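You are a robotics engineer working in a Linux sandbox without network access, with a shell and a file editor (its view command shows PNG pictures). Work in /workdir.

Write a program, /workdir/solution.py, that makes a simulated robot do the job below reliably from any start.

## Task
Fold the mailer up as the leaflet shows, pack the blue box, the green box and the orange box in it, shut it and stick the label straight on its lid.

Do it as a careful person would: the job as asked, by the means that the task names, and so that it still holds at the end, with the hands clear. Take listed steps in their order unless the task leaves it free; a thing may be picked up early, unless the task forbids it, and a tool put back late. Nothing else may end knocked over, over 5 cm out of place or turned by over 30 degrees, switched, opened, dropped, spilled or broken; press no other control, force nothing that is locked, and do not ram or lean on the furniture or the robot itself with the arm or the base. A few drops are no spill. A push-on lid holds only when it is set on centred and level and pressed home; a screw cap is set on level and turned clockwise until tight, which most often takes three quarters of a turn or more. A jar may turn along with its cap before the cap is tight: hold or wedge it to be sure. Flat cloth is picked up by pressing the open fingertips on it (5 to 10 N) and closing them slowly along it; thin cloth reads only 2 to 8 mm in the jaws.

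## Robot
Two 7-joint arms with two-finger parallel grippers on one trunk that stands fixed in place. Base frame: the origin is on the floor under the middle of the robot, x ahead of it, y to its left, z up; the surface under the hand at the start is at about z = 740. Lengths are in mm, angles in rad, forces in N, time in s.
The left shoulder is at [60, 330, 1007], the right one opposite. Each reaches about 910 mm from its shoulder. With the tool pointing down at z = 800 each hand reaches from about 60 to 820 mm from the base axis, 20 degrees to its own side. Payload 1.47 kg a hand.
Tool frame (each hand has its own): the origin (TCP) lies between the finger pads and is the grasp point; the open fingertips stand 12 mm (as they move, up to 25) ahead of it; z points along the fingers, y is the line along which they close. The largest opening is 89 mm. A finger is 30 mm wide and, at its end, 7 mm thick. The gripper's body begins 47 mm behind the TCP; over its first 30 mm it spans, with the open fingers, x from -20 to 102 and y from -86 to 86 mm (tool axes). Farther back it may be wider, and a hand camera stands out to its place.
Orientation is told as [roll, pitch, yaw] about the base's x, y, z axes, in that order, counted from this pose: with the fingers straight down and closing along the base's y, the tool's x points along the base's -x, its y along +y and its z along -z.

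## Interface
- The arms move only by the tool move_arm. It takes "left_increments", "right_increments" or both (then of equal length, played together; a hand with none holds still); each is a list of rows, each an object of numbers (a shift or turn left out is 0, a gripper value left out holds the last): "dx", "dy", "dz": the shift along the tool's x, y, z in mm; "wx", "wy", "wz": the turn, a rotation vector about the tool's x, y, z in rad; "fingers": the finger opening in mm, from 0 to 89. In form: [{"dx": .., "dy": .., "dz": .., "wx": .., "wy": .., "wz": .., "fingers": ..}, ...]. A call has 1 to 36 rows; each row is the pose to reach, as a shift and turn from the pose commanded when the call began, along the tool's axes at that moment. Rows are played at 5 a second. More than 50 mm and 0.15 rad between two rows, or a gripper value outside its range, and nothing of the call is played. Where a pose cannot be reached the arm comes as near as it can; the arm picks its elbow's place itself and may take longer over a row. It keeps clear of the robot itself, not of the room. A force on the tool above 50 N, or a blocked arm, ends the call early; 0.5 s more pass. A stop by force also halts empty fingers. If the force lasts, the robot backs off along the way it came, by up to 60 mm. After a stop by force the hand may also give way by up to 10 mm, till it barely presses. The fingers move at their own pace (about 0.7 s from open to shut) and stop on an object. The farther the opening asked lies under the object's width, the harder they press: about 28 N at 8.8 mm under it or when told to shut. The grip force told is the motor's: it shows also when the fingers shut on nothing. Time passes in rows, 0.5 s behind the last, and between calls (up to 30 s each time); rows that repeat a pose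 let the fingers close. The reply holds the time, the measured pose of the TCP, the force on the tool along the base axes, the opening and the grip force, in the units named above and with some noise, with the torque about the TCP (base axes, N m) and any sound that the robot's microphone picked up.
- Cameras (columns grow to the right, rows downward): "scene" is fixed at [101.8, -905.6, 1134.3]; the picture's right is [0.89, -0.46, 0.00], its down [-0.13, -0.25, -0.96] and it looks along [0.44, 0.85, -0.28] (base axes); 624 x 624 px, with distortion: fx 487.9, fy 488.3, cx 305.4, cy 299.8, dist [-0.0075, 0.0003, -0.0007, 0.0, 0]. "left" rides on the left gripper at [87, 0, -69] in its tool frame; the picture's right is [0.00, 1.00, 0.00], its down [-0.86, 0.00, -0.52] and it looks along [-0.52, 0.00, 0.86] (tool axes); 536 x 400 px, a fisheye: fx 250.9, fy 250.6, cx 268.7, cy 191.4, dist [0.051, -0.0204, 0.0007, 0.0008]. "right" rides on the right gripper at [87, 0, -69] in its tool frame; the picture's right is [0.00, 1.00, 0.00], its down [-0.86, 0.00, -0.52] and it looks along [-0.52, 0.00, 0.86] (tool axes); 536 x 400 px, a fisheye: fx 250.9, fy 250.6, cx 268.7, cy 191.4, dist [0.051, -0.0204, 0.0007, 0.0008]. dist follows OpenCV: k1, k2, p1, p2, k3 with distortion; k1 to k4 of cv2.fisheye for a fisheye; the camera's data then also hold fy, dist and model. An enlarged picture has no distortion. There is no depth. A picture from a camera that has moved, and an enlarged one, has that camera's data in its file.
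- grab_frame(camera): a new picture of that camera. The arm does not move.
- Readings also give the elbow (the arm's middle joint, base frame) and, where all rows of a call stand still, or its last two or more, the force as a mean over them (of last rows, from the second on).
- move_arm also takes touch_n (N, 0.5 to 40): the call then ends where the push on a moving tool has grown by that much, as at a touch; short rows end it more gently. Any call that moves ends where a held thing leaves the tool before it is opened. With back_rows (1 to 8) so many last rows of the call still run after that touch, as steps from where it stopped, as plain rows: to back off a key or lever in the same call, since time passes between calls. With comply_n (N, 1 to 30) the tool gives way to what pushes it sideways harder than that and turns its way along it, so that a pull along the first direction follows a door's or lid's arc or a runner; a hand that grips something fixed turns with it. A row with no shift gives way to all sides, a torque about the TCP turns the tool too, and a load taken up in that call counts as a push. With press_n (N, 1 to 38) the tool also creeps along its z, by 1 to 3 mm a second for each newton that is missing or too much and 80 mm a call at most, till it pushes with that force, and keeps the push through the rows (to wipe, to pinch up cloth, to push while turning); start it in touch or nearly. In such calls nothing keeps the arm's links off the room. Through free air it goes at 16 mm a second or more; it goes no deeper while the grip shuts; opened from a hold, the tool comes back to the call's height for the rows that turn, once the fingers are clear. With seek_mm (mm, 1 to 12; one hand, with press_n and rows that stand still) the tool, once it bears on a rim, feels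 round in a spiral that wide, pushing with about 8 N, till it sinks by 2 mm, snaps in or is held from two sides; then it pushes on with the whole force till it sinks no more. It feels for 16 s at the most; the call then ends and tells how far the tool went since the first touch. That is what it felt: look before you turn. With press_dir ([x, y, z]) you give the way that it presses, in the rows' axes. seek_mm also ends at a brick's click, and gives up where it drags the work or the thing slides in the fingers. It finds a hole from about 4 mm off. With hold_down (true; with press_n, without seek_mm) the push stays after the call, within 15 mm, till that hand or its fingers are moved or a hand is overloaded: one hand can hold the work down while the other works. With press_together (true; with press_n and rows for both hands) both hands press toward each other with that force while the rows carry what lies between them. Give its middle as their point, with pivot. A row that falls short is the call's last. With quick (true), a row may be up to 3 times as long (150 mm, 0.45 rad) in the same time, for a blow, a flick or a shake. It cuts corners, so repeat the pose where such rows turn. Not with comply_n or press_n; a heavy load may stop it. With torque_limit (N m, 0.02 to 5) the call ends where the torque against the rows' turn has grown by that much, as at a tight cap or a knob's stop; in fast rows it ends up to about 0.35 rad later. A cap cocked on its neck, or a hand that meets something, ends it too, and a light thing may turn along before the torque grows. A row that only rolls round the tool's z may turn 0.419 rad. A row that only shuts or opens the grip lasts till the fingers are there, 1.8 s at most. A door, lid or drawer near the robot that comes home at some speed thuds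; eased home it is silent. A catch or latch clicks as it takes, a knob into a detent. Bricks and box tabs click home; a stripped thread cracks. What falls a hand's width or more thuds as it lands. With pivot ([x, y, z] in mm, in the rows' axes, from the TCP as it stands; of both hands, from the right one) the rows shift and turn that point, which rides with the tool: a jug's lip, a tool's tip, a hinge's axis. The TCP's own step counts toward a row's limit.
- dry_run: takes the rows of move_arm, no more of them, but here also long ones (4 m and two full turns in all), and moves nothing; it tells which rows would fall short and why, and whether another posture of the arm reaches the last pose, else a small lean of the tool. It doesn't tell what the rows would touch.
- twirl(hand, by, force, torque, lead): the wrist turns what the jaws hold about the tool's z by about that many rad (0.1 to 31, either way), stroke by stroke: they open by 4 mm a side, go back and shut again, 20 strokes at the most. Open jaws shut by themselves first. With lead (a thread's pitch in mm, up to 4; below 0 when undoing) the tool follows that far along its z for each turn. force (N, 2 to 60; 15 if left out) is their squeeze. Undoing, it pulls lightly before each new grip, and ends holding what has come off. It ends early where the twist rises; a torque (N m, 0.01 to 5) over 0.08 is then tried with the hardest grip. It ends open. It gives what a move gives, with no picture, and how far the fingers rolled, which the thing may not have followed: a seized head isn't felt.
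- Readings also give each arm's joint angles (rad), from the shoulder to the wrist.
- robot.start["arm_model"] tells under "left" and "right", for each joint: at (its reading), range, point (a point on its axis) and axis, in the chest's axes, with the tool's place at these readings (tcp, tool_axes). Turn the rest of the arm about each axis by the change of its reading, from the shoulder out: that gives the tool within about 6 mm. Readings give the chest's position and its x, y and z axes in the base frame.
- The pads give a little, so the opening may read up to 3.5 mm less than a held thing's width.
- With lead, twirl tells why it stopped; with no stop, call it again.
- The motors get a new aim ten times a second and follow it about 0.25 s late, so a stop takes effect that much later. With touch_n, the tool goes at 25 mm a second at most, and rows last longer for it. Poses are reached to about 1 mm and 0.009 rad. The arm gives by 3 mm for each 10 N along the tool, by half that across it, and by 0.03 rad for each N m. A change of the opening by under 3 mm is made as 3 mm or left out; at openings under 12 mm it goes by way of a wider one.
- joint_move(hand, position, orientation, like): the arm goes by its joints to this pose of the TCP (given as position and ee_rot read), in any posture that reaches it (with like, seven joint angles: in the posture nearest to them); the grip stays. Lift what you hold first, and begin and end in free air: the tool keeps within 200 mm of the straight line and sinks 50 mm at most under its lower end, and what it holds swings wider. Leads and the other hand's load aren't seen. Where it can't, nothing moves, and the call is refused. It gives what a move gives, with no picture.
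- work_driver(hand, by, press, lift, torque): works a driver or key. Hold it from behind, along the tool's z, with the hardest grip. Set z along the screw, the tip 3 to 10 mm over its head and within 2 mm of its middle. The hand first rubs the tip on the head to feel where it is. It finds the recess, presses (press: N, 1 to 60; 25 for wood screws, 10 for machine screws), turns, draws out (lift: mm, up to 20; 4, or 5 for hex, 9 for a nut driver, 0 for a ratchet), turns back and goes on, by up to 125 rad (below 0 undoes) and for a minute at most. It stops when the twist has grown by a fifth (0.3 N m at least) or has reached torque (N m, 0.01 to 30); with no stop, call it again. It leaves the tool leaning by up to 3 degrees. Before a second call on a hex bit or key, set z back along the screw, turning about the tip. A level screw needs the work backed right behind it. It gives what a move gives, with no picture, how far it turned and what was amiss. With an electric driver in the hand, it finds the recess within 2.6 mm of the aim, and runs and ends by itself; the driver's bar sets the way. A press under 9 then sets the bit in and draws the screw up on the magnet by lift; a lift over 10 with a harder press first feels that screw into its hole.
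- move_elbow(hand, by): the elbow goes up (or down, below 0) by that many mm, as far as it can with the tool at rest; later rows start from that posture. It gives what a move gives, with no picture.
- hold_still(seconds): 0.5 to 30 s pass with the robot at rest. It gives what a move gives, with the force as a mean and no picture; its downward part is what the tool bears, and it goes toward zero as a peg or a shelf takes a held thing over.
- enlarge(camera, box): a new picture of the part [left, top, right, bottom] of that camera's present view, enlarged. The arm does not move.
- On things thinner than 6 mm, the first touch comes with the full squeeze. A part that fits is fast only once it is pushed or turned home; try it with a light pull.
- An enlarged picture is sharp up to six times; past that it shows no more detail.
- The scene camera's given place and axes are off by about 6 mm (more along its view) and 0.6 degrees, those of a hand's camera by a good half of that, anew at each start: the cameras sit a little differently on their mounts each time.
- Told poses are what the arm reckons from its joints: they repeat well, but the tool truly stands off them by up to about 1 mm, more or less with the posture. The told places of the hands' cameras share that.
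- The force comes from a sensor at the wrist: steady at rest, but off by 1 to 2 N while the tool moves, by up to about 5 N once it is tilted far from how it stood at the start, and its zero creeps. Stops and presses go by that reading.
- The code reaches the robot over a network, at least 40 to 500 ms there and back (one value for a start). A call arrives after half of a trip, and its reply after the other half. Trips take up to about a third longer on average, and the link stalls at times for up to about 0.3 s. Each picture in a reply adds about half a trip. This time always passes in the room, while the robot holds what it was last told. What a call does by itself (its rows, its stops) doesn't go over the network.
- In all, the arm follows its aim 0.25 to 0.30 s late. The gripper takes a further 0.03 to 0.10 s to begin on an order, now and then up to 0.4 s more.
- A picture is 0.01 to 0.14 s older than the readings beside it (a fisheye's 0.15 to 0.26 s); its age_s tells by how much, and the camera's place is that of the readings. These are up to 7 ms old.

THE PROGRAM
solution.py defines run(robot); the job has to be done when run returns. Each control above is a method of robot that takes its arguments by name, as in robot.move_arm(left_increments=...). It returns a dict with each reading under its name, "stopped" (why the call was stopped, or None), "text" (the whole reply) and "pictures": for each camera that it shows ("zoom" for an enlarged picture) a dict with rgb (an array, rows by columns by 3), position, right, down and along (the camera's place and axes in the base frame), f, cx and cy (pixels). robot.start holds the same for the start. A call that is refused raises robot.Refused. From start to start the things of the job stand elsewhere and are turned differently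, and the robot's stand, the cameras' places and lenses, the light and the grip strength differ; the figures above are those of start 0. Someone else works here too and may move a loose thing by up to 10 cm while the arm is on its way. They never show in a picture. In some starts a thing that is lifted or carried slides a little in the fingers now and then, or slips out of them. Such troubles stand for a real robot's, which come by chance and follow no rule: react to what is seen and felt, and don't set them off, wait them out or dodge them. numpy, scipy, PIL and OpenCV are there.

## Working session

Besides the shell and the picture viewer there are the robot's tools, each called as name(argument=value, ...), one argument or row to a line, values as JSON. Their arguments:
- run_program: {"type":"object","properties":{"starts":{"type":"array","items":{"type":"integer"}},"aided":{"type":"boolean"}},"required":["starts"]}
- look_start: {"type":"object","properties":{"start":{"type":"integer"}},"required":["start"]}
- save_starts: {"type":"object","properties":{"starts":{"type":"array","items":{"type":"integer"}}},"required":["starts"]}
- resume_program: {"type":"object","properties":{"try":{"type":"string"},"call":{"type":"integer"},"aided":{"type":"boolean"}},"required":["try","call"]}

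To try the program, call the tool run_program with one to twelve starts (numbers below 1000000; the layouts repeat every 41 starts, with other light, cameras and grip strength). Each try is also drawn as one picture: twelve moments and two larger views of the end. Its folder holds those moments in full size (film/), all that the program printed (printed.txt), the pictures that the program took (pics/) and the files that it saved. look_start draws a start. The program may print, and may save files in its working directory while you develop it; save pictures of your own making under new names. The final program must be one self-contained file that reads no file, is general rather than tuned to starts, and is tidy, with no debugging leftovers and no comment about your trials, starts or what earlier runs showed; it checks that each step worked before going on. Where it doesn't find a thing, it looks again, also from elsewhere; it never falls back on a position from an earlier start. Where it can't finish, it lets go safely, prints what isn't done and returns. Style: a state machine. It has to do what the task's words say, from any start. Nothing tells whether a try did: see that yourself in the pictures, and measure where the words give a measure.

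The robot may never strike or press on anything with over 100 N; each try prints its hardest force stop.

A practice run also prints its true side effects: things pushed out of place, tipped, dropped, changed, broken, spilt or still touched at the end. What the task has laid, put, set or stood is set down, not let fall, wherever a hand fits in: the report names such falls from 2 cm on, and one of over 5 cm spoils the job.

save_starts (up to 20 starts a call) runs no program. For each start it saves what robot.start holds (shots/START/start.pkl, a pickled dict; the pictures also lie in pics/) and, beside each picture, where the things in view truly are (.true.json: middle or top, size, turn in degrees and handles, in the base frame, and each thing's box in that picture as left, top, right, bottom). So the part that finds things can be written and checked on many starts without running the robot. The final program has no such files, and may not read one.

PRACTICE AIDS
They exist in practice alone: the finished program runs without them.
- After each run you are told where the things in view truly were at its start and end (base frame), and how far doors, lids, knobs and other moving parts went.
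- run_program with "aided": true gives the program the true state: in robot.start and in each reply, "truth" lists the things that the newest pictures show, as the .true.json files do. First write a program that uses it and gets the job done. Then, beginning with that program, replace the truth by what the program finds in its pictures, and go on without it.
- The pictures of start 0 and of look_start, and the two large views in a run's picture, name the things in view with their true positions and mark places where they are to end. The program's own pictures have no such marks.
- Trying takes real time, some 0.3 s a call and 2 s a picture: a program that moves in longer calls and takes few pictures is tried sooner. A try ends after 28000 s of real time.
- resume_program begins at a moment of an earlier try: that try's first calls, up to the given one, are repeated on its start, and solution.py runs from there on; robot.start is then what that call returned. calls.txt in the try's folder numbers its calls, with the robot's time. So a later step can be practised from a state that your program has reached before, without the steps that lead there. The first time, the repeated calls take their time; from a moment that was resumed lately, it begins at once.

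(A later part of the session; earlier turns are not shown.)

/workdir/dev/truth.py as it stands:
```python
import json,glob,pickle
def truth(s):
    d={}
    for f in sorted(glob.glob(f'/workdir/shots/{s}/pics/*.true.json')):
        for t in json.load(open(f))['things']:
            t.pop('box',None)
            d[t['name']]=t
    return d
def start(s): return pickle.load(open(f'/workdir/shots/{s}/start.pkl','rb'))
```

```bash
cd /workdir && sed -n 330,640p dev/src/d_job.py; cat dev/dbg.py; cat dev/mk.sh dev/odd.sh
```

```text
            raise Trouble('no hand can slide the blank')
        hand, poses, side = best
        self.retire(OTHER[hand])
        self.grab_flap(hand, name, side, *poses)
        self.hands.go(hand, *poses, step=14, angle=0.06)
        self.mailer = path[count - 1]
        self.release(hand, 60)

    def fold_back_ear(self, side):
        self.locate(HAND[side])
        way = self.plan_fold('back ear', (side,))
        if not way:
            raise Trouble('the ear is out of reach')
        self.fold('back ear', HAND[side] + ' back ear', way)

    def hold_front(self, side, angle):
        self.take(HAND[side], front_grip(83).on(side), 40, 3, 'front wall')
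        self.hands.go(HAND[side], front_grip(angle).up(-2.5).on(side))

    def fold_front_ear(self, side):
        """One hand holds the front wall, a finger of the other sweeps its ear round."""
        hands, worker = self.hands, HAND[side]
        self.locate(worker)
        self.retire(worker)
        self.hold_front(-side, 86)
        start, *sweep = [pose.on(side) for pose in (round_front_ear(0, 20), *map(round_front_ear, range(0, 166, 15)))]
        hands.fly(worker, start.up(110), start, *sweep)
        hands.go(worker, start, *sweep, *sweep[-1:] * 10, step=7)
        hands.go(worker, *[round_front_ear(angle, 3).on(side) for angle in range(150, 60, -15)],
                 round_front_ear(70, 5).up(90).on(side))
        hands.go(OTHER[worker], front_grip(83).on(-side))
        self.release(OTHER[worker], 30)
        self.verify(worker, {worker + ' front ear': 90})

    def raise_back(self):
        """Raise the back wall by the tuck flap, then take it over by its left ear. The left hand keeps it upright."""
        hands = self.hands
        self.locate('left')
        self.retire('left')
        self.hold_front(1, 91)
        if self.angles.get('back', 0) < 20:
            arc = [tuck_grip(angle).on(-1) for angle in np.linspace(0, 90, 23)]
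            self.grab_flap('left', 'tuck', -1, *arc)
            bent = [arc[-1].about(TUCK_HINGE, turn(X, -angle)) for angle in range(0, 36, 5)]
            hands.go('left', *arc, *bent, *bent[-1:] * 20, *bent[::-1], *arc[:11:-1])
            self.angles.update(back=40, tuck=10)
            hands.grip('left', 30)
            hands.go('left', hands.at('left').shift(0, -10, 45))
        self.locate('left', ('back', 'lid', 'tuck'), alone=False)
        arc = [back_ear_grip(angle).on(-1) for angle in np.linspace(self.angles['back'], 91, 12)]
        self.take('left', arc[0], 36, 3, 'back ear', arc[-1])
        hands.go('left', *arc, arc[-1].up(-1))
        self.angles.update(front=89, back=90, lid=0)
        hands.go('right', front_grip(86))
        self.release('right', 24, 45)
        self.roll_side(1)

    def roll_side(self, side):
        """Roll a side strip over the ears and press its tab home, while the other hand holds the far side."""
        hands, worker, holder = self.hands, HAND[side], HAND[-side]
        held = hands.at(holder)

        def go(*poses, **options):
            hands.go(worker, *[pose.on(side) for pose in poses], **options)

        def tilt(*angles):
            return [held.about(vec(-93.2 * side, 0, 0), turn(Y, -side * angle)) for angle in angles]

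        hands.fly(worker, *[pose.on(side) for pose in (
            under_strip(255, 28), behind_strip(50), behind_strip(80), on_inner_wall(85), over_side(84, 14))])
        hands.go(holder, *tilt(3, 6, 9, 11, 11))
        go(under_strip(229, 26), step=8)
        hands.go(holder, *tilt(8, 5, 2, 0), held.up(-2))
        go(*map(behind_strip, range(20, 81, 4)), *map(on_inner_wall, (*range(0, 86, 10), 85)))
        x, _, z = on_inner_wall(85).back(-reach(0)).p
        go(*[over_side(x, z, x + gap) for gap in (10, 20, 30, 40, 50, 60, 60)], *[over_side(x, z, x + 60) for z in (78, 72, 66)],
           *[over_side(*point) for point in ((42, 58), (45, 50), (50, 42), (55, 36), (60, 32), (65, 30), (70, 28))],
           *[over_side(x, 28, 96) for x in (75, 80, 84, 85, 85)], side_grip(16, 27, 26))
        self.angles.update({worker + ' outer': 90, worker + ' top': 90, worker + ' inner': 90})
        self.seat_tab(worker)

    def seat_tab(self, hand):
        """Press on the double wall with the palm. Squeezing it under that load leads the tab to its slot."""
        hands, clicks = self.hands, self.hands.clicks
        for _ in range(5):
            self.pinch(hand, 7, 13, 'side wall')
            hands.grip(hand, 14)
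            hands.go(hand, hands.at(hand).up(22 - hands.at(hand).back(-reach(14)).p[2]), step=2)
            for _ in range(8):
                if hands.force(hand)[2] > (15 if hands.clicks > clicks else 22):
                    break
                hands.go(hand, hands.at(hand).up(-1.5))
            if hands.clicks > clicks:
                break
        else:
            raise Trouble(f'the {hand} tab has not clicked home')
        hands.go(hand, hands.place(hand).up(18).jaws(14))
        self.release(OTHER[hand], 30)
        self.release(hand, 26)

    def fold_left_side(self):
        self.locate('left')
        self.retire('left')
        self.take('right', side_grip(16, 44, 26), 28, 9, 'side wall')
        self.hands.go('right', side_grip(16, 42, 26))
        self.roll_side(-1)

    # ------------------------------------------------------------ packing and shutting

    def slide_tray(self):
        """Bring the tray to where the hands can lean toward the robot."""
        self.locate('left')
        places = [Frame(460, y, -90) for y in range(30, 81, 10)]
        goal = max(places, key=lambda place: min(clearance(self.room, place.points((93, 0, 0)))[0], 110) - place.y / 200)
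        grip = side_grip(-8, 50, 21).on(-1)
        end = self.mailer.into(goal.out(grip.up(1)))
        self.take('left', grip, 30, 9, 'side wall', end)
        self.hands.go('left', grip.up(1), end, step=12, angle=0.05)
        self.mailer = goal
        self.release('left', 26)

    def pack(self, name):
        self.locate('left')
        self.carry(name, Frame(SLOTS[name], 2, 90), 95, -18 * round(SLOTS[name] / 46), 270)
        self.packed.append(name)

    def hold_side(self, side):
        self.locate(HAND[-side])
        self.retire(HAND[-side])
        grip = side_grip(-10, 53, 35).on(side)
        self.take(HAND[side], grip, 30, 9, 'side wall')
        self.hands.go(HAND[side], grip.up(-5))

    def fold_tuck(self):
        """Bend the tuck flap in only so far that it still springs against the front wall and holds the lid shut."""
        self.hold_side(-1)
        start, sweep = behind_tuck(0).shift(0, 14, 0), [behind_tuck(angle) for angle in range(6, 119, 8)]
        self.hands.fly('right', start.up(40), *sweep)
        self.hands.go('right', start, *sweep, *sweep[-1:] * 3, *sweep[:3:-1], behind_tuck(40).up(60))
        self.hands.go('left', self.hands.at('left').up(5))
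        self.release('left', 26)
        self.verify('right', {'tuck': 52})

    def fold_wing(self, side):
        hands, worker = self.hands, HAND[side]
        self.hold_side(-side)
        start, sweep = behind_wing(0, 12), [behind_wing(angle).on(side) for angle in range(0, 171, 10)]
        hands.fly(worker, start.shift(90, 0, 60).on(side), *sweep[::4])
        hands.go(worker, start.shift(40, 0, 0).on(side), start.on(side), *sweep, *[behind_wing(170, -6).on(side)] * 12)
        away = behind_wing(80, 10).back(60)
        hands.go(worker, *sweep[:7:-1], away.on(side), away.shift(60, 0, 80).on(side))
        hands.go(OTHER[worker], hands.at(OTHER[worker]).up(5))
        self.release(OTHER[worker], 26)
        self.verify(worker, {worker + ' wing': 93})

    def shut(self):
        """Lead lid and tuck flap down between two pads while the other hand bears on the rim, then press the lid home."""
        hands = self.hands
        self.locate('left')
        self.retire('left')
        hands.fly('right', on_rim(0).back(70), on_rim(0))
        hands.go('right', on_rim(-20), on_rim(-4))
        hands.go('right', on_rim(8), step=3)
        down = [behind_lid(vec(0, 55, z), 8, gap) for z, gap in (*[(z, 36) for z in range(225, 169, -5)], (165, 38), (160, 39))]
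        lead = [astride_lid(angle) for angle in (*range(0, 51, 5), 53, 56, 59, 62)]
        follow = [behind_lid(lid_point(angle, 65), -lean, gap) for angle, lean, gap in (
            (62, 28, 55), (62, 20, 70), (66, 17, 70), (70, 15, 70), (75, 13, 70), (80, 12, 70), (84, 12, 70))]
        hands.fly('left', *[pose.on(-1) for pose in (down[0], lead[0], lead[-1], follow[-1])])
        for stage in (down, lead, follow):
            hands.go('left', *[pose.on(-1) for pose in (*stage, stage[-1])])
        hands.go('left', hands.at('left').up(40))
        hands.go('right', on_rim(-30), on_rim(-30).back(60))
        hands.grip('left', 0)
        hands.go('left', *[pose.on(-1) for pose in (
            on_lid(80).up(15), *map(on_lid, (80, 84, 88, 92)), *[on_lid(92).up(-4)] * 25, on_lid(92).up(80))])
        self.verify('left', {'lid': 91, 'tuck': 88}, {'lid': 53, 'tuck': 46}, {'lid': 76, 'tuck': 95})

    # ------------------------------------------------------------ the label

    def plan_label(self):
        """How far the right hand is swung round, its grip, and the pitch at which it clears the lid."""
        ways = []
        for camera, swing in itertools.product((0, 180), (0, 25, -25, 45, -45, 60, 70)):
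            grip, pitch = label_grip(camera, swing), np.interp(abs(swing), (25, 45, 70), (25, 30, 45))
            pick = [self.mailer.into(self.label.out(pose)) for pose in label_pick(grip)]
            wrist = np.array([pick[1].back(distance).p for distance in range(0, 260, 20)])
            if (abs(wrist[:, :2]) - (95, 55)).max(1).min() > 65:
                cost = sum(self.hands.effort('right', path)[0] for path in (pick, label_lay(grip, pitch)))
                ways.append((cost + max(swing, -2 * swing) / 30, len(ways), swing, grip, pitch))
        if not ways or min(ways)[0] > 16:
            raise Trouble('the label is out of reach')
        return min(ways)[2:]

    def held_label(self, grip):
        """The grip as the other hand's camera sees it: the label may have slid between the pads."""
        held = self.hands.read('right')
        R = held.R @ grip.R.T
        origin = held.p - R @ grip.p
        for bearing, elevation in ((110, 75), (80, 65), (140, 65)):
            view = self.look('left', origin + R @ (LABEL_Z * Z), bearing, elevation, 260)
            seen = spot_label(view.moved(origin, R), Map(-90, 90, -90, 90, 2))
            if seen and np.all(np.array(seen.off(TABLE)) < (25, 40)):
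                return seen.into(grip)
        raise Trouble('the label does not show between the fingers')

    def stick_label(self):
        """Take the label by its free end, lay its far end on the lid, press that down and wipe the rest on."""
        hands = self.hands
        self.locate('left')
        self.retire('left')
        self.seek_label()
        swing, grip, pitch = self.plan_label()
        pick, lay = [self.mailer.into(self.label.out(pose)) for pose in label_pick(grip)], label_lay(grip, pitch)
        hands.fly('right', pick[0].jaws(20), *pick)
        hands.go('right', *[pose.jaws(20) for pose in pick[1:3]], step=10)
        hands.go('right', pick[2].jaws(14), pick[3].jaws(8), pick[3])
        self.pinch('right', 0.15, 3, 'label')
        hands.go('right', *pick[4:], step=5)
        hands.fly('right', *lay)
        _, near, down, off, away = label_lay(self.held_label(grip), pitch)
        hands.go('right', near, near, step=8)
        hands.go('right', down, step=2)

        def dab(x, y, z, lean=0):
            return LABEL_SPOT.out(tips(vec(x, y, LID_Z + z), aim(0, lean, 10)).on(-1 if swing < 0 else 1))

        hands.fly('left', dab(0, 28, 30, -15), dab(0, -34, 0))
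        hands.go('left', dab(0, 28, 10, -15), dab(0, 28, 0, -15), step=3)
        hands.grip('right', 10)
        hands.go('right', off.jaws(10), step=3)
        hands.go('right', away.jaws(10))
        hands.go('left', dab(0, 28, -3), dab(0, -33, -4), dab(0, -33, 8), *[
            dab(x, y, z) for x in (-15, 15) for y, z in ((33, 8), (33, -3), (-33, -4), (-33, 8))], step=5)
        self.retire('left')

    def inspect(self):
        """A last look at the label on the lid."""
        area = Map(self.mailer.x - 130, self.mailer.x + 130, self.mailer.y - 130, self.mailer.y + 130, 2)
        self.locate('left')
        for bearing in (30, 70, 0):
            seen = spot_label(self.look('left', self.mailer.points(LABEL_SPOT.points(LID_Z * Z)), bearing, 80, 300), area, LID_Z)
            if seen:
                break
        self.retire('left')
        wanted = Frame(*self.mailer.points(LABEL_SPOT.origin)[:2], self.mailer.yaw)
        if not seen or np.any(np.array(seen.off(wanted)) > (10, 5)):
            print('Not done: the label does not lie straight in its place.')


# ---------------------------------------------------------------- the state machine

STATES = {
    'survey the table': (Job.survey,),
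    'make room': (Job.clear,),
    'fold the front wall and the tuck flap': (Job.fold_ends,),
    'fold the right back ear': (Job.fold_back_ear, 1),
    'fold the left back ear': (Job.fold_back_ear, -1),
    'fold the right front ear': (Job.fold_front_ear, 1),
    'fold the left front ear': (Job.fold_front_ear, -1),
    'raise the back wall and lock the right side': (Job.raise_back,),
    'lock the left side': (Job.fold_left_side,),
    'slide the tray out': (Job.slide_tray,),
    'pack the blue box': (Job.pack, 'blue'),
    'pack the green box': (Job.pack, 'green'),
    'pack the orange box': (Job.pack, 'orange'),
    'fold in the tuck flap': (Job.fold_tuck,),
    'fold in the right wing': (Job.fold_wing, 1),
    'fold in the left wing': (Job.fold_wing, -1),
    'shut the lid': (Job.shut,),
    'stick the label on': (Job.stick_label,),
    'inspect the label': (Job.inspect,),
}


def work(job, state):
    """Run the states from this one on. A step returns None when it is done, 'again', or the state to go back to."""
    order = list(STATES)
    visits, failures = dict.fromkeys(order, 0), dict.fromkeys(order, 0)
    while state:
        step, *arguments = STATES[state]
        visits[state] += 1
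        try:
            outcome = step(job, *arguments)
        except Trouble as trouble:
            print(f'Trying to {state}: {trouble}.')
            job.let_go()
            failures[state] += 1
            outcome = 'again'
        if outcome is None:
            state = dict(zip(order, order[1:])).get(state)
        elif failures[state] > 3 or visits[state] > 12:
            print('Not done: ' + ', '.join(order[order.index(state):]) + '.')
            return
        elif outcome != 'again':
            state = outcome


def run(robot):
    work(Job(robot), next(iter(STATES)))


# ---- debugging wrapper (not part of the final program)
import builtins, time as _time, traceback, pickle
_log = open('log.txt', 'w'); _tr = open('trace.txt', 'w')
def log(*a): builtins.print(*a, file=_log, flush=True); builtins.print('##', *a, file=_tr, flush=True)
def print(*a): log('PRINT', *a); builtins.print(*a)
def r1(v): return np.round(np.array(v, float), 1).tolist()
def r0(v): return np.round(np.array(v, float)).astype(int).tolist()
class Spy:
    def __init__(s, robot, n=0): s.r = robot; s.n = n; s.truth = {}; s.seen = []; s.t = 0; s.job = None; s.peak = 0; s.scene = (robot.start.get('pictures') or {}).get('scene'); s.note(robot.start)
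    def note(s, r):
        s.t = r.get('time_s', s.t)
        if r.get('truth'):
            s.seen = [t['name'] for t in r['truth']]; s.truth.update({t['name']: t for t in r['truth']})
    def __getattr__(s, k):
        f = getattr(s.r, k)
        if k in ('start', 'Refused'): return f
        def call(*a, **o):
            s.n += 1
            try: r = f(*a, **o)
            except s.r.Refused as e: log('  REFUSED #%d' % s.n, k, str(e)[:150]); raise
            s.note(r)
            if k in ('move_arm', 'joint_move', 'hold_still'):
                notes = [l for l in r['text'].split('\n') if l and not l.startswith(('left_', 'right_', 'chest', 'time_s', 'stops so far')) and 'allow a turn' not in l]
                F = s.job.hands.frame if s.job else TABLE; w = [fr.name + ':%d' % fr.lineno for fr in traceback.extract_stack() if fr.name in dir(Job)][-1:]
                builtins.print('#%d t%.0f' % (s.n, s.t), k[0], *w, *['%s%s p%s F%s g%.1f/%.0f' % (h[0], '*' if h + '_increments' in o or o.get('hand') == h else '', r1(F.local(np.array(r[h + '_position']) - TABLE_Z * Z)), r0(F.R.T @ r[h + '_contact_force']), r[h + '_finger_gap'], r[h + '_finger_force']) for h in ('left', 'right')], *notes, file=_tr, flush=True)
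                s.peak = max(s.peak, *[np.linalg.norm(r[h + '_contact_force']) for h in OTHER])
                if notes and 'as was asked' not in str(r['stopped']) and 'left the tool' not in str(r['stopped']): log('  NOTE #%d' % s.n, k, *w, str(notes)[:200])
            return r
        return call
    def angles(s):
        sh = lambda n: ''.join(w[0] for w in n.split()[1:]) if n != 'mailer lid' else 'lid'
        return ' '.join('%s=%.0f' % (sh(n), s.truth[n]['now']) for n in sorted(s.seen) if 'now' in s.truth[n] and abs(s.truth[n]['now']) > 2.5)
    def frame(s, n='mailer'):
        m = s.truth.get(n); return Frame(*m['centre'][:2], m['yaw']) if n in s.seen else None
    def zoom(s, p, half=170):
        if s.scene is None: s.scene = s.grab_frame(camera='scene')['pictures']['scene']
        c = s.scene; d = p + TABLE_Z * Z - c['position']; z = d @ c['along']; u = vec(d @ c['right'], d @ c['down']) * c['f'] / z + (c['cx'], c['cy'])
        h = min(300, half * c['f'] / z); u = np.clip(u, h, 623 - h)
        s.enlarge(camera='scene', box=[int(u[0] - h), int(u[1] - h), int(u[0] + h), int(u[1] + h)])
_spot, _fit, _last = spot_mailer, fit_mailer, {}
def spot_mailer(*a, **o): r = _spot(*a, **o); _last['score'] = r[0]; return r
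def fit_mailer(*a, **o): r = _fit(*a, **o); _last['n'] = r[2]; return r
_measure = Job.measure
def measure(job, views, free=(), **o):
    ok = _measure(job, views, free, **o); s = job.robot; t = s.frame()
    builtins.print('## look #%d' % s.n, ok, '%.2f' % _last['score'], _last['n'], 'err', t and r1([*t.local(job.mailer.origin)[:2], wrap(job.mailer.yaw - t.yaw)]), {k: round(job.angles.get(k, 0)) for k in free} or '', s.angles(), file=_tr, flush=True)
    if not ok or free or (t and (t.off(job.mailer)[0] > 2.5 or t.off(job.mailer)[1] > 1.6)): log('  look #%d' % s.n, ok, '%.2f' % _last['score'], _last['n'], t and r1([*t.local(job.mailer.origin)[:2], wrap(job.mailer.yaw - t.yaw)]), {k: round(job.angles.get(k, 0)) for k in free} or '', s.angles() if free else '')
    open('state%03d.txt' % s.n, 'w').write(repr((None, dump(job))))
    return ok
Job.measure = measure
STOP = None; ZOOM = True
class Halt(Exception): pass
def _wrap(name, f):
    def g(job, *a):
        s = job.robot; s.peak = 0
        if name == STOP: raise Halt()
        pickle.dump((name, {k: v for k, v in job.__dict__.items() if k not in ('robot', 'hands')}, job.hands.aim, job.hands.frame), open('state%03d.pkl' % s.n, 'wb'), fix_imports=False) if 0 else open('state%03d.txt' % s.n, 'w').write(repr((name, dump(job))))
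        n0 = s.n
        try: return f(job, *a)
        finally:
            if ZOOM and job.mailer and f not in (Job.survey, Job.clear): s.zoom(job.mailer.points((0, 40, 50)), 220)
            log('%s #%d-%d t%.0f F%.0f' % (name[-22:], n0, s.n, s.t, s.peak), s.angles(), r0(s.frame() or job.mailer or 0))
    return g
def dump(job):
    import zlib, base64
    L = lambda f: f and [float(v) for v in f]
    return dict(mounts={h: m.tolist() for h, m in job.mounts.items()}, mailer=L(job.mailer), label=L(job.label), goal=L(job.goal), angles={k: float(v) for k, v in job.angles.items()},
                boxes={k: (L(f), e.tolist()) for k, (f, e) in job.boxes.items()}, packed=job.packed,
                room=None if job.room is None else base64.b64encode(zlib.compress(np.packbits(job.room == 0).tobytes())).decode(), gaps={h: float(job.hands.aim[h].gap) for h in OTHER})
def restore(job, d):
    import zlib, base64
    for h in OTHER: job.mounts[h][:] = d['mounts'][h]; job.hands.aim[h] = job.hands.aim[h].jaws(d['gaps'][h])
    for k in ('mailer', 'label', 'goal'): setattr(job, k, d[k] and Frame(*d[k]))
    job.angles, job.packed = d['angles'], d['packed']; job.boxes = {k: [Frame(*f), np.array(e)] for k, (f, e) in d['boxes'].items()}
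    sh = ROOM.grid.shape[:2]
    if d['room']: job.room = distances(np.unpackbits(np.frombuffer(zlib.decompress(base64.b64decode(d['room'])), np.uint8))[:sh[0] * sh[1]].reshape(sh))
RESUME = None; EXPERIMENT = None
def show(job, tag, p=None, half=110):
    s = job.robot; s.zoom(job.mailer.points((0, 0, 50) if p is None else p), half); log(tag, '#%d' % s.n, 'clicks', job.hands.clicks, s.angles(), r1(s.frame() or 0), *[(h[0], r1(job.hands.place(h).back(-reach(job.hands.gap(h))).p), r0(job.hands.force(h)), job.hands.gap(h)) for h in OTHER if job.hands.place(h).p[2] < 280])
def run(robot):
    for k, (f, *a) in list(STATES.items()): STATES[k] = (_wrap(k, f), *a)
    spy = Spy(robot, RESUME[0] if RESUME else 0); job = spy.job = Job(spy); state = next(iter(STATES))
    if RESUME: state = RESUME[1]; restore(job, RESUME[2])
    try:
        if EXPERIMENT: job.hands.frame = job.mailer; state = EXPERIMENT(job)
        work(job, state)
    except Halt: pass
    except Exception: log(traceback.format_exc()[-900:])
    log('END t%.0f #%d' % (spy.t, spy.n), {n.split()[0]: r0([*spy.frame().local(vec(*spy.truth[n]['centre']) - TABLE_Z * Z), wrap(spy.truth[n]['yaw'] - spy.frame().yaw)]) for n in spy.seen if n.endswith(' box') or n == 'label'} if spy.frame() else '')
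import json
_view = Job.view; _looks = open('looks.jsonl', 'w')
def view(job, hand):
    v = _view(job, hand); s = job.robot; L = lambda f: f and [float(x) for x in f]
    builtins.print(json.dumps(dict(n=s.n, by=[fr.name for fr in traceback.extract_stack() if fr.name in dir(Job)], hand=hand, gap=job.hands.gap(hand), mount=L(list(v.mount)), place=L(list(v.place)), guess=L(job.mailer), angles={k: float(a) for k, a in job.angles.items()},
        truth={k: [*t['centre'], t.get('now', t.get('yaw'))] for k, t in s.truth.items() if k in s.seen and 'centre' in t})), file=_looks, flush=True)
    return v
Job.view = view
WATCH = None
_go = Hands.go
def _watched(s, hand, *poses, **o):
    fr = traceback.extract_stack()[-2]
    if not WATCH or not (fr.name in WATCH[0] or fr.lineno in WATCH[0]) or len(poses) < WATCH[1]: return _go(s, hand, *poses, **o)
    for i in range(0, len(poses), WATCH[1]):
        r = _go(s, hand, *poses[i:i + WATCH[1]], **o); show(s.robot.job, '%s:%d+%d' % (fr.name, fr.lineno, i), *WATCH[2:])
    return r
Hands.go = _watched

_agree = agreement
def agreement(view, frame, sign):
    r = _agree(view, frame, sign); builtins.print('## agree %.2f of %d' % (r, abs(sign).sum()), file=_tr, flush=True)
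    if r < 0.45: log('  agree %.2f of %d' % (r, abs(sign).sum()))
    return r
_held = Job.held_label
def held_label(job, grip, hand='right'):
    g = _held(job, grip); s = job.robot; t = s.truth.get('label'); held = job.hands.read(hand); R = held.R @ grip.R.T; o = held.p - R @ grip.p
    R2 = grip.R @ g.R.T
    log('  held', hand, 'seen', r1(grip.p - R2 @ g.p)[:2], r1(np.degrees(np.arctan2(R2[1, 0], R2[0, 0]))), 'true', t and r1((vec(*t['centre']) - TABLE_Z * Z - o) @ R), t and r1(wrap(t['yaw'] - np.degrees(np.arctan2(R[1, 0], R[0, 0])))), 'grip', r1(grip.R[:, 2]), r0(grip.R[:, 0]))
    return g
Job.held_label = held_label
#!/bin/bash
# mk.sh [STOP state|-] [run call]   builds solution.py with the debug wrapper; state = last stateNNN.txt at or before call
cd /workdir; cat dev/src/*.py dev/dbg.py > solution.py
[ -n "$1" ] && [ "$1" != - ] && echo "STOP = [k for k in STATES if '$1' in k][0]" >> solution.py
if [ -n "$2" ]; then f=$(ls runs/$2/state*.txt | awk -v n=$3 '{k=$0; sub(/.*state/,"",k); if (k+0<=n) f=$0} END{print f}'); echo "RESUME = ($3, *$(cat $f))" >> solution.py; fi
[ -f dev/extra.py ] && cat dev/extra.py >> solution.py
python -m pyflakes solution.py 2>/dev/null | grep -v redefinition | head; python -c "exec(open('/workdir/solution.py').read().replace(\"open('log.txt', 'w')\",'0').replace(\"open('trace.txt', 'w')\",'0').replace(\"open('looks.jsonl', 'w')\",'0'))"
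#!/bin/bash
# odd.sh RUN : only the unusual lines of each log
for d in $(ls -d /workdir/runs/$1_* | sort -V); do echo "== ${d##*/}"; grep -E "^  |PRINT|Traceback|Error|END" $d/log.txt | grep -v "'back':" | cut -c1-${2:-170}; done
```

```bash
cd /workdir && dev/odd.sh 066 200 | head -120; cat runs/066_start0/log.txt
```

```text
== 066_start0
PRINT Trying to make room: the fingers have missed the green box.
  NOTE #351 move_arm seat_tab:1494 ['heard: click']
  NOTE #382 move_arm seat_tab:1494 ['heard: click']
  held right seen [-2.2, -1.4] 0.6 true [-1.4, -1.1, 58.4] -0.5 grip [-0.9, 0.5, -0.0] [1, 1, 0]
END t1370 #631 {'blue': [46, 3, 11, -89], 'green': [-46, 4, 11, -90], 'orange': [-1, 2, 11, 90], 'label': [21, -1, 72, -1]}
== 066_start1
  look #110 True 0.95 243 [2.4, -1.0, 0.5]  
  look #134 True 0.67 143 [2.1, 2.2, -0.1]  
  look #298 True 0.77 203 [1.8, 2.0, 0.1]  
  NOTE #328 move_arm seat_tab:1494 ['heard: click']
  NOTE #359 move_arm roll_side:1482 ['heard: click']
PRINT Trying to lock the left side: the left tab has not clicked home.
PRINT Trying to lock the left side: the left tab has not clicked home.
PRINT Trying to lock the left side: the left tab has not clicked home.
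  look #506 True 0.78 291 [1.6, 2.3, -0.1]  
PRINT Trying to lock the left side: the left tab has not clicked home.
PRINT Not done: lock the left side, slide the tray out, pack the blue box, pack the green box, pack the orange box, fold in the tuck flap, fold in the right wing, fold in the left wing, shut the lid, 
END t1145 #554 {'blue': [-287, 185, 8, -89], 'green': [-217, 184, 8, 91], 'orange': [-219, 295, 8, 91], 'label': [525, 46, 60, 21]}
== 066_start2
  look #112 True 0.89 215 [-0.7, -3.4, -0.6]  
  look #119 True 0.78 147 [0.8, -4.7, 0.4]  
  NOTE #228 move_arm look:1105 ["left hand out of reach, approached as far as the arm can: row 7 (row 7: the arm would meet the robot's body; short by 9.0 mm and 0.0 rad)"]
  NOTE #347 move_arm seat_tab:1494 ['heard: click']
  NOTE #379 move_arm seat_tab:1494 ['heard: click']
  held right seen [-1.8, 0.6] 1.8 true [-1.1, 0.3, 56.7] 0.9 grip [0.0, 1.0, -0.0] [-1, 0, 0]
END t1436 #624 {'blue': [45, 2, 11, 92], 'green': [-46, 0, 11, -91], 'orange': [-2, 1, 11, -90], 'label': [20, -1, 72, -1]}
== 066_start3
PRINT Trying to make room: the fingers have missed the orange box.
  look #135 True 0.77 146 [-2.5, -0.4, -1.2]  
  NOTE #163 move_arm fold:1363 ['left hand out of reach, approached as far as the arm can: row 5 (row 5: the arm is stretched; short by 4.0 mm and 0.0 rad)']
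PRINT Trying to fold the front wall and the tuck flap: the left hand cannot reach.
  NOTE #169 move_arm release:1217 ['left hand out of reach, approached as far as the arm can: row 1 (row 1: the arm is stretched; short by 31.0 mm and 0.0 rad)']
  NOTE #380 move_arm seat_tab:1494 ['heard: click']
  NOTE #411 move_arm seat_tab:1494 ['heard: click']
  look #522 True 0.78 361 [0.3, 2.7, -0.2]  
  REFUSED #625 joint_move it found no way there; nothing moved
  held right seen [1.5, -1.2] 1.2 true [0.7, -1.5, 58.0] 0.3 grip [0.0, 1.0, -0.0] [1, 0, 0]
END t1362 #659 {'blue': [52, -1, 11, 90], 'green': [-52, 1, 11, 90], 'orange': [-1, 0, 11, -90], 'label': [19, 0, 72, -1]}
== 066_start5
  look #112 True 0.73 100 [-2.5, -3.4, -0.7]  
  NOTE #141 move_arm fold:1363 ['left hand out of reach, approached as far as the arm can: row 5 (row 5: the arm is stretched; short by 8.0 mm and 0.0 rad)']
PRINT Trying to fold the front wall and the tuck flap: the left hand cannot reach.
  NOTE #147 move_arm release:1217 ['left hand out of reach, approached as far as the arm can: row 1 (row 1: the arm is stretched; short by 31.0 mm and 0.0 rad)']
  NOTE #168 move_arm fold:1363 ['left hand out of reach, approached as far as the arm can: row 5 (row 5: the arm is stretched; short by 6.0 mm and 0.0 rad)']
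PRINT Trying to fold the front wall and the tuck flap: the left hand cannot reach.
  NOTE #174 move_arm release:1217 ['left hand out of reach, approached as far as the arm can: row 1 (row 1: the arm is stretched; short by 31.0 mm and 0.0 rad)']
  NOTE #385 move_arm seat_tab:1494 ['heard: click']
  NOTE #416 move_arm seat_tab:1494 ['heard: click']
  held right seen [-0.8, 2.0] 0.2 true [-0.6, 1.5, 57.0] -0.8 grip [0.0, 1.0, -0.0] [-1, 0, 0]
PRINT Not done: the label does not lie straight in its place.
END t1678 #660 {'blue': [45, 2, 11, 92], 'green': [-47, 1, 11, 90], 'orange': [-1, 2, 11, -89], 'label': [19, -1, 72, -1]}
== 066_start6
  look #122 True 0.77 150 [1.8, -3.7, 0.8]  
  NOTE #340 move_arm seat_tab:1494 ['heard: click']
  NOTE #371 move_arm seat_tab:1494 ['heard: click']
  held right seen [0.7, -1.7] 0.3 true [0.9, -1.1, 57.5] -0.5 grip [0.7, 0.7, -0.0] [-1, 1, 0]
END t1306 #615 {'blue': [49, 2, 11, 93], 'green': [-50, 1, 11, -92], 'orange': [-2, 2, 11, 88], 'label': [20, -1, 72, -1]}
== 066_start7
  look #115 True 0.74 125 [0.8, -2.6, -0.6]  
  NOTE #334 move_arm seat_tab:1494 ['heard: click']
  REFUSED #351 joint_move it found no way there; nothing moved
PRINT Trying to lock the left side: the fingers have missed the side wall.
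  NOTE #403 move_arm seat_tab:1498 ['heard: click']
  held right seen [0.3, -1.2] 0.3 true [0.6, -1.6, 57.5] -0.0 grip [0.0, 1.0, -0.0] [-1, 0, 0]
END t1415 #644 {'blue': [50, 3, 11, -88], 'green': [-49, 1, 11, 88], 'orange': [0, 2, 11, -92], 'label': [21, 1, 72, -2]}
== 066_start8
  look #161 True 0.89 223 [0.1, -2.8, 0.3]  
  look #231 True 0.88 238 [-0.2, -2.7, 0.3]  
  look #252 True 0.92 308 [-0.1, -2.9, 0.0]  
  NOTE #327 move_arm seat_tab:1494 ['heard: click']
  NOTE #368 move_arm seat_tab:1494 ['heard: click']
  look #501 True 0.86 248 [-1.1, 2.4, -0.6]  
  REFUSED #578 joint_move it found no way there; nothing moved
  REFUSED #579 joint_move it found no way there; nothing moved
  REFUSED #580 joint_move it found no way there; nothing moved
  REFUSED #581 joint_move it found no way there; nothing moved
  REFUSED #582 joint_move it found no way there; nothing moved
  REFUSED #583 joint_move it found no way there; nothing moved
  NOTE #584 move_arm stick_label:1625 ['right hand out of reach, approached as far as the arm can: row 4 (row 4: joint 3, 5 at its end (1 is at the shoulder); short by 20.0 mm and 0.017 rad)']
PRINT Trying to stick the label on: the right hand cannot reach.
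  REFUSED #588 joint_move it found no way there; nothing moved
  REFUSED #589 joint_move it found no way there; nothing moved
  REFUSED #590 joint_move it found no way there; nothing moved
  REFUSED #591 joint_move it found no way there; nothing moved
  REFUSED #592 joint_move it found no way there; nothing moved
  REFUSED #593 joint_move it found no way there; nothing moved
  NOTE #649 move_arm look:1105 ['right hand out of reach, approached as far as the arm can: row 3 (row 3: the arm is stretched; short by 11.0 mm and 0.0 rad)']
PRINT Trying to stick the label on: the label does not show.
  NOTE #723 move_arm look:1105 ['right hand out of reach, approached as far as the arm can: row 3 (row 3: the arm is stretched; short by 13.0 mm and 0.0 rad)']
PRINT Trying to stick the label on: the right hand cannot reach.
  NOTE #783 move_arm look:1105 ['right hand out of reach, approached as far as the arm can: row 3 (row 3: the arm is stretched; short by 13.0 mm and 0.0 rad)']
PRINT Trying to stick the label on: the right hand cannot reach.
PRINT Not done: stick the label on, inspect the label.
END t1742 #786 {'blue': [48, 1, 11, -89], 'green': [-48, 2, 11, 87], 'orange': [-1, 1, 11, 90], 'label': [-7, 128, 0, 69]}
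== 066_start9
  NOTE #346 move_arm seat_tab:1494 ['heard: click']
PRINT Trying to lock the left side: the fingers have missed the side wall.
  NOTE #403 move_arm roll_side:1482 ['heard: click']
PRINT Trying to lock the left side: the left tab has not clicked home.
PRINT Trying to lock the left side: the left tab has not clicked home.
PRINT Trying to lock the left side: the left tab has not clicked home.
PRINT Not done: lock the left side, slide the tray out, pack the blue box, pack the green box, pack the orange box, fold in the tuck flap, fold in the right wing, fold in the left wing, shut the lid, 
END t1233 #546 {'blue': [-207, 309, 8, 90], 'green': [-259, 188, 8, -90], 'orange': [-188, 209, 8, 90], 'label': [521, 190, 60, -35]}
== 066_start10
  NOTE #315 move_arm seat_tab:1494 ['heard: click']
  NOTE #346 move_arm seat_tab:1494 ['heard: click']
PRINT Trying to pack the blue box: the fingers have missed the blue box.
  look #476 True 0.80 358 [1.5, 2.8, 0.2]  
  look #529 True 0.91 243 [2.0, 3.0, -0.3]  
  held right seen [1.5, -4.1] 2.4 true [0.1, -2.3, 57.7] 1.5 grip [0.4, 0.9, -0.0] [-1, 0, 0]
END t1284 #612 {'blue': [51, -2, 11, 91], 'green': [-52, 0, 11, 90], 'orange': [-1, -2, 11, 89], 'label': [20, 2, 72, -1]}
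== 066_start21
PRINT Trying to make room: the orange box has slipped from the fingers.
  NOTE #347 move_arm seat_tab:1494 ['heard: click']
  NOTE #381 move_arm seat_tab:1494 ['heard: click']
  held right seen [1.9, -1.2] 1.0 true [1.1, -1.4, 58.2] -0.1 grip [-0.9, 0.5, -0.0] [1, 1, 0]
END t1300 #625 {'blue': [49, 2, 11, 93], 'green': [-47, 3, 11, 88], 'orange': [-1, 0, 11, -91], 'label': [19, -1, 72, -1]}
== 066_start24
  look #121 True 0.75 138 [1.5, -2.9, 1.1]  
survey the table #0-31 t56 F1  [548, 49, -75]
make room #31-44 t92 F1  [548, 49, -75]
make room #44-52 t106 F1  [548, 49, -75]
PRINT Trying to make room: the fingers have missed the green box.
make room #56-72 t139 F1  [548, 49, -75]
make room #72-86 t169 F1  [548, 49, -75]
make room #86-86 t169 F0  [548, 49, -75]
wall and the tuck flap #86-122 t246 F26 fw=82 [548, 49, -74]
wall and the tuck flap #122-138 t277 F1 fw=82 [409, 136, -91]
wall and the tuck flap #138-171 t344 F26 fw=82 [407, 133, -90]
old the right back ear #171-207 t425 F39 fw=82 rbe=93 [407, 133, -90]
fold the left back ear #207-240 t501 F29 fw=82 lbe=93 [408, 133, -90]
ld the right front ear #240-270 t576 F8 fw=82 rbe=93 rfe=88 tf=59 [406, 133, -89]
old the left front ear #270-300 t639 F6 fw=82 lbe=93 lfe=89 tf=58 [407, 133, -90]
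  look #324 True 0.77 208 [-0.4, 0.7, 0.2] {'back': 43, 'lid': -2, 'tuck': 11} bw=40 fw=90 lbe=93 lfe=89 rbe=93 rfe=88
  NOTE #351 move_arm seat_tab:1494 ['heard: click']
nd lock the right side #300-357 t757 F27 lbe=90 lfe=89 rbe=89 rfe=89 riw=94 row=90 rwt=86 [411, 133, -89]
  NOTE #382 move_arm seat_tab:1494 ['heard: click']
lock the left side #357-391 t828 F18 lfe=90 liw=88 low=90 lwt=91 rfe=90 riw=95 row=90 rwt=85 [412, 132, -89]
slide the tray out #391-408 t867 F1 bw=89 fw=89 lbe=90 lfe=90 liw=89 low=90 lwt=90 tf=6 [459, 29, -90]
pack the blue box #408-429 t910 F2 bw=89 fw=89 rbe=90 rfe=90 riw=95 row=90 rwt=85 tf=6 [459, 29, -90]
pack the green box #429-449 t948 F1 bw=89 fw=89 lbe=90 lfe=89 liw=89 low=90 lwt=90 tf=6 [459, 29, -90]
pack the orange box #449-470 t987 F1 bw=89 fw=89 liw=89 lwt=90 riw=95 rwt=85 tf=6 [459, 29, -90]
fold in the tuck flap #470-498 t1051 F11 fw=89 lwt=90 rfe=90 riw=95 row=90 rwt=85 tf=51 [459, 28, -90]
fold in the right wing #498-526 t1120 F13 fw=90 lwt=89 rbe=90 rfe=90 riw=95 rlw=96 row=90 rwt=85 tf=51 [459, 25, -90]
fold in the left wing #526-551 t1180 F13 fw=90 lbe=89 lfe=90 liw=91 llw=95 low=90 lwt=89 rlw=96 tf=51 [459, 26, -90]
shut the lid #551-579 t1244 F15 bw=91 fw=89 lbe=90 lfe=90 liw=91 llw=95 low=90 lwt=88 lid=92 tf=88 [459, 26, -90]
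  held right seen [-2.2, -1.4] 0.6 true [-1.4, -1.1, 58.4] -0.5 grip [-0.9, 0.5, -0.0] [1, 1, 0]
stick the label on #579-616 t1337 F13 fw=89 lwt=88 lid=92 rbe=90 rfe=90 riw=96 rlw=96 row=90 rwt=84 tf=88 [459, 26, -90]
inspect the label #616-631 t1370 F1 lwt=88 [459, 26, -90]
END t1370 #631 {'blue': [46, 3, 11, -89], 'green': [-46, 4, 11, -90], 'orange': [-1, 2, 11, 90], 'label': [21, -1, 72, -1]}
```

```bash
cd /workdir && cat dev/mock.py; cat dev/looks.py; cat dev/src.py; nproc; free -g
```

```text
"""kinematic dry run of the whole job: python mock.py [-c] starts..."""
import sys, traceback
from src import *
import src as M, g2
from multiprocessing import Pool
CHECK='-c' in sys.argv
class Mock:
    class Refused(Exception): pass
    def __init__(s,n):
        s.start=start(n); s.q={h:np.array(s.start[h+'_joint angles']) for h in OTHER}; s.g={h:89. for h in OTHER}; s.t=0; s.n=0; s.out=[]; s.job=None; s.seen=set()
        s.P={h:s.fk(h) for h in OTHER}
    def mir(s,h,q): return q if h=='right' else Pose(MIRROR@q.p,MIRROR@q.R@MIRROR,q.gap)
    def fk(s,h): p,R,_,_=chain(s.q[h][None]); return s.mir(h,Pose(p[0],R[0],0))
    def reply(s,text=''):
        r={'text':text,'stopped':None}; s.n+=1
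        for h in OTHER:
            q=s.P[h]; r.update({h+'_position':q.p+TABLE_Z*Z,h+'_ee_rot':Rotation.from_matrix(q.R@DOWN).as_euler('xyz'),h+'_finger_gap':s.g[h],h+'_finger_force':20,h+'_contact_force':np.zeros(3),h+'_joint angles':s.q[h].tolist()})
        return r
    def where(s): return ([fr.name+':%d'%fr.lineno for fr in traceback.extract_stack() if fr.name in dir(Job) and fr.name not in('go','take','release','look','view','retire','locate')] or ['?'])[-1]
    def say(s,key,*a):
        if key not in s.seen: s.seen.add(key); s.out.append(' '.join(map(str,(*key,*a))))
    def move_arm(s,**o):
        base=dict(s.P); rows={h:o[h+'_increments'] for h in OTHER if h+'_increments' in o}; n=len(next(iter(rows.values()))); assert 1<=n<=36
        for i in range(n):
            for h,v in rows.items():
                r=v[i]; b=base[h]; q=Pose(b.p+b.R@vec(r['dx'],r['dy'],r['dz']),b.R@Rotation.from_rotvec([r['wx'],r['wy'],r['wz']]).as_matrix(),r['fingers'])
                assert between(s.P[h],q,50,0.15)==1
                Q,e=solve(s.q[h][None],s.mir(h,q),5); s.q[h]=Q[0]; s.P[h]=q; s.g[h]=r['fingers']
                if e[0]>3: s.say((s.where(),h,'short'),round(e[0]),np.round(Q[0],1))
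            a,b=balls(s.q['right'][None])[0],balls(s.q['left'][None])[0]@MIRROR; D=np.linalg.norm(a[:,None]-b,axis=-1)-RADII[:,None]-RADII
            if D[:14].min()<10 or D[:,:14].min()<10: s.say((s.where(),'arms'),round(D.min()))
            if CHECK and (i%2 or i==n-1):
                PP={h:s.P[h]._replace(gap=s.g[h]) for h in OTHER}
                if np.linalg.norm(PP['left'].p-PP['right'].p)<330 and g2.apart(*PP.values())<15: s.say((s.where(),'hands'),g2.apart(*PP.values()))
                for h in rows:
                    if PP[h].p[2]<300 and s.job.mailer:
                        for c in g2.chk(s.job.mailer.into(PP[h]),s.job.angles,lim=3):
                            if (c[:2] not in('f+','f-') or '-f' in sys.argv) and not s.where().startswith(('pinch','roll','fold_wing','shut','seat')): s.say((s.where(),h[0],c.split()[0]))
        if '-v' in sys.argv and s.where().startswith('carry'): print(s.where(),list(rows),r1(s.q['left']),flush=True)
        s.t+=n*.2+.7; return s.reply()
    def joint_move(s,hand,position,like,orientation):
        q=Pose(np.array(position)-TABLE_Z*Z,Rotation.from_euler('xyz',orientation).as_matrix()@DOWN,0); Q,e=solve(np.array([like]),s.mir(hand,q),10)
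        if e[0]>2: raise s.Refused()
        s.q[hand]=Q[0]; s.P[hand]=q; s.t+=4; s.jm=getattr(s,'jm',0)+1; return s.reply()
class V: card=np.zeros((4,4)); project=staticmethod(lambda p:p[...,:2])
def one(n):
    t=truth(n); F=lambda k:Frame(*t[k]['centre'][:2],t[k]['yaw']); r=Mock(n); r.start=r.reply(); job=r.job=Job(r); H=job.hands
    def survey(j):
        j.mailer=F('mailer'); j.label=F('label'); j.boxes={b:[F(b+' box'),BOXES[b][0]] for b in BOXES}
        j.room=distances(ROOM.paint([footprint(j.label,-38,38,-38,115)])|(ROOM.grid[...,0]<180)|(ROOM.grid[...,0]>880)|(ROOM.grid[...,1]>560)); j.goal=work_place(j.room)
    def measure(*a,**o): H.frame=job.mailer; return True
    STATES['survey the table']=(survey,); job.view=lambda h:V; job.measure=measure; job.find_box=job.find_label=lambda *a:True
    def pinch(h,a,b,w): H.grip(h,0); H.clicks+=1
    job.verify=lambda h,c,*a:job.angles.update(c); job.held_label=lambda g:(job.look('left',H.read('right').p+vec(30,0,-10),110,75,260),r.out.append('%s'%(r1([g.R[0,2],g.R[0,0]]))),g)[2]; STATES.pop('inspect the label',0); job.pinch=pinch; H.press=lambda h,p,f:H.go(h,p); H.feel=lambda h,p:H.go(h,p)*0; H.force=lambda h:vec(0,0,25*(r.where().startswith('seat')))
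    g=H.grip; H.grip=lambda h,x:g(h,x)+(3 if r.where().startswith('carry') else 0)
    if '-v' in sys.argv:
        e=H.effort; H.effort=lambda h,p,*a:(lambda x:(print(r.where(),h,round(x[0],1),r1(x[1]),flush=True) if r.where().startswith('easiest') else 0,x)[1])(e(h,p,*a))
    M.print=lambda *a:r.out.append(' '.join(a)); t0=time.time()
    try: run=M.work(job,'survey the table')
    except Exception: r.out.append(traceback.format_exc()[-700:])
    return '%d t%.0f n%d jm%d cpu%.0f  '%(n,r.t,r.n,r.jm,time.time()-t0)+'; '.join(r.out)
if __name__=='__main__':
    S=[int(a) for a in sys.argv[1:] if a[0]!='-'] or range(40)
    with Pool(2) as p:
        for x in p.imap(one,S): print(x,flush=True)
from src import *
import glob
def looks(run):
    d='/workdir/runs/'+run; P=[]
    for f in sorted(glob.glob(d+'/pics/*.png')):
        if f.endswith(('left.png','right.png')): P.append((np.array(json.load(open(f[:-4]+'.json'))['position'])-TABLE_Z*Z,f))
    out=[]; last=-1
    for l in open(d+'/looks.jsonl'):
        L=json.loads(l); c=[i for i,(p,f) in enumerate(P) if i>last and np.linalg.norm(p-L['place'])<0.02] or [i for i,(p,f) in enumerate(P) if np.linalg.norm(p-L['place'])<0.3]
        if not c: continue
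        last=c[0]; L['file']=P[last][1]; out.append(L)
    return out
def view(L): return View(pic(L['file']),L['hand'],L['gap'],np.array(L['mount']))
def tframe(L,n='mailer'): t=L['truth'].get(n); return t and Frame(t[0],t[1],t[3])
import glob
def source(): return ''.join(open(f).read() for f in sorted(glob.glob('/workdir/dev/src/*.py')))
exec(source())
import json, pickle, time
from PIL import Image
from truth import truth, start
def pic(path):
    c=json.load(open(path.replace('.png','.json'))); c['rgb']=np.array(Image.open(path).convert('RGB'))
    for k in ('position','right','down','along','dist'): c[k]=np.array(c[k])
    return c
def r1(v): return np.round(np.array(v,float),1).tolist()
def save(ims,cols,path='/workdir/dev/o.png'):
    ims=list(ims)
    while len(ims)%cols: ims.append(ims[0]*0)
    Image.fromarray(np.vstack([np.hstack(ims[i:i+cols]) for i in range(0,len(ims),cols)]).astype(np.uint8)).save(path)
2
               total        used        free      shared  buff/cache   available
Mem:               3           0           3           0           0           3
Swap:              0           0           0
```

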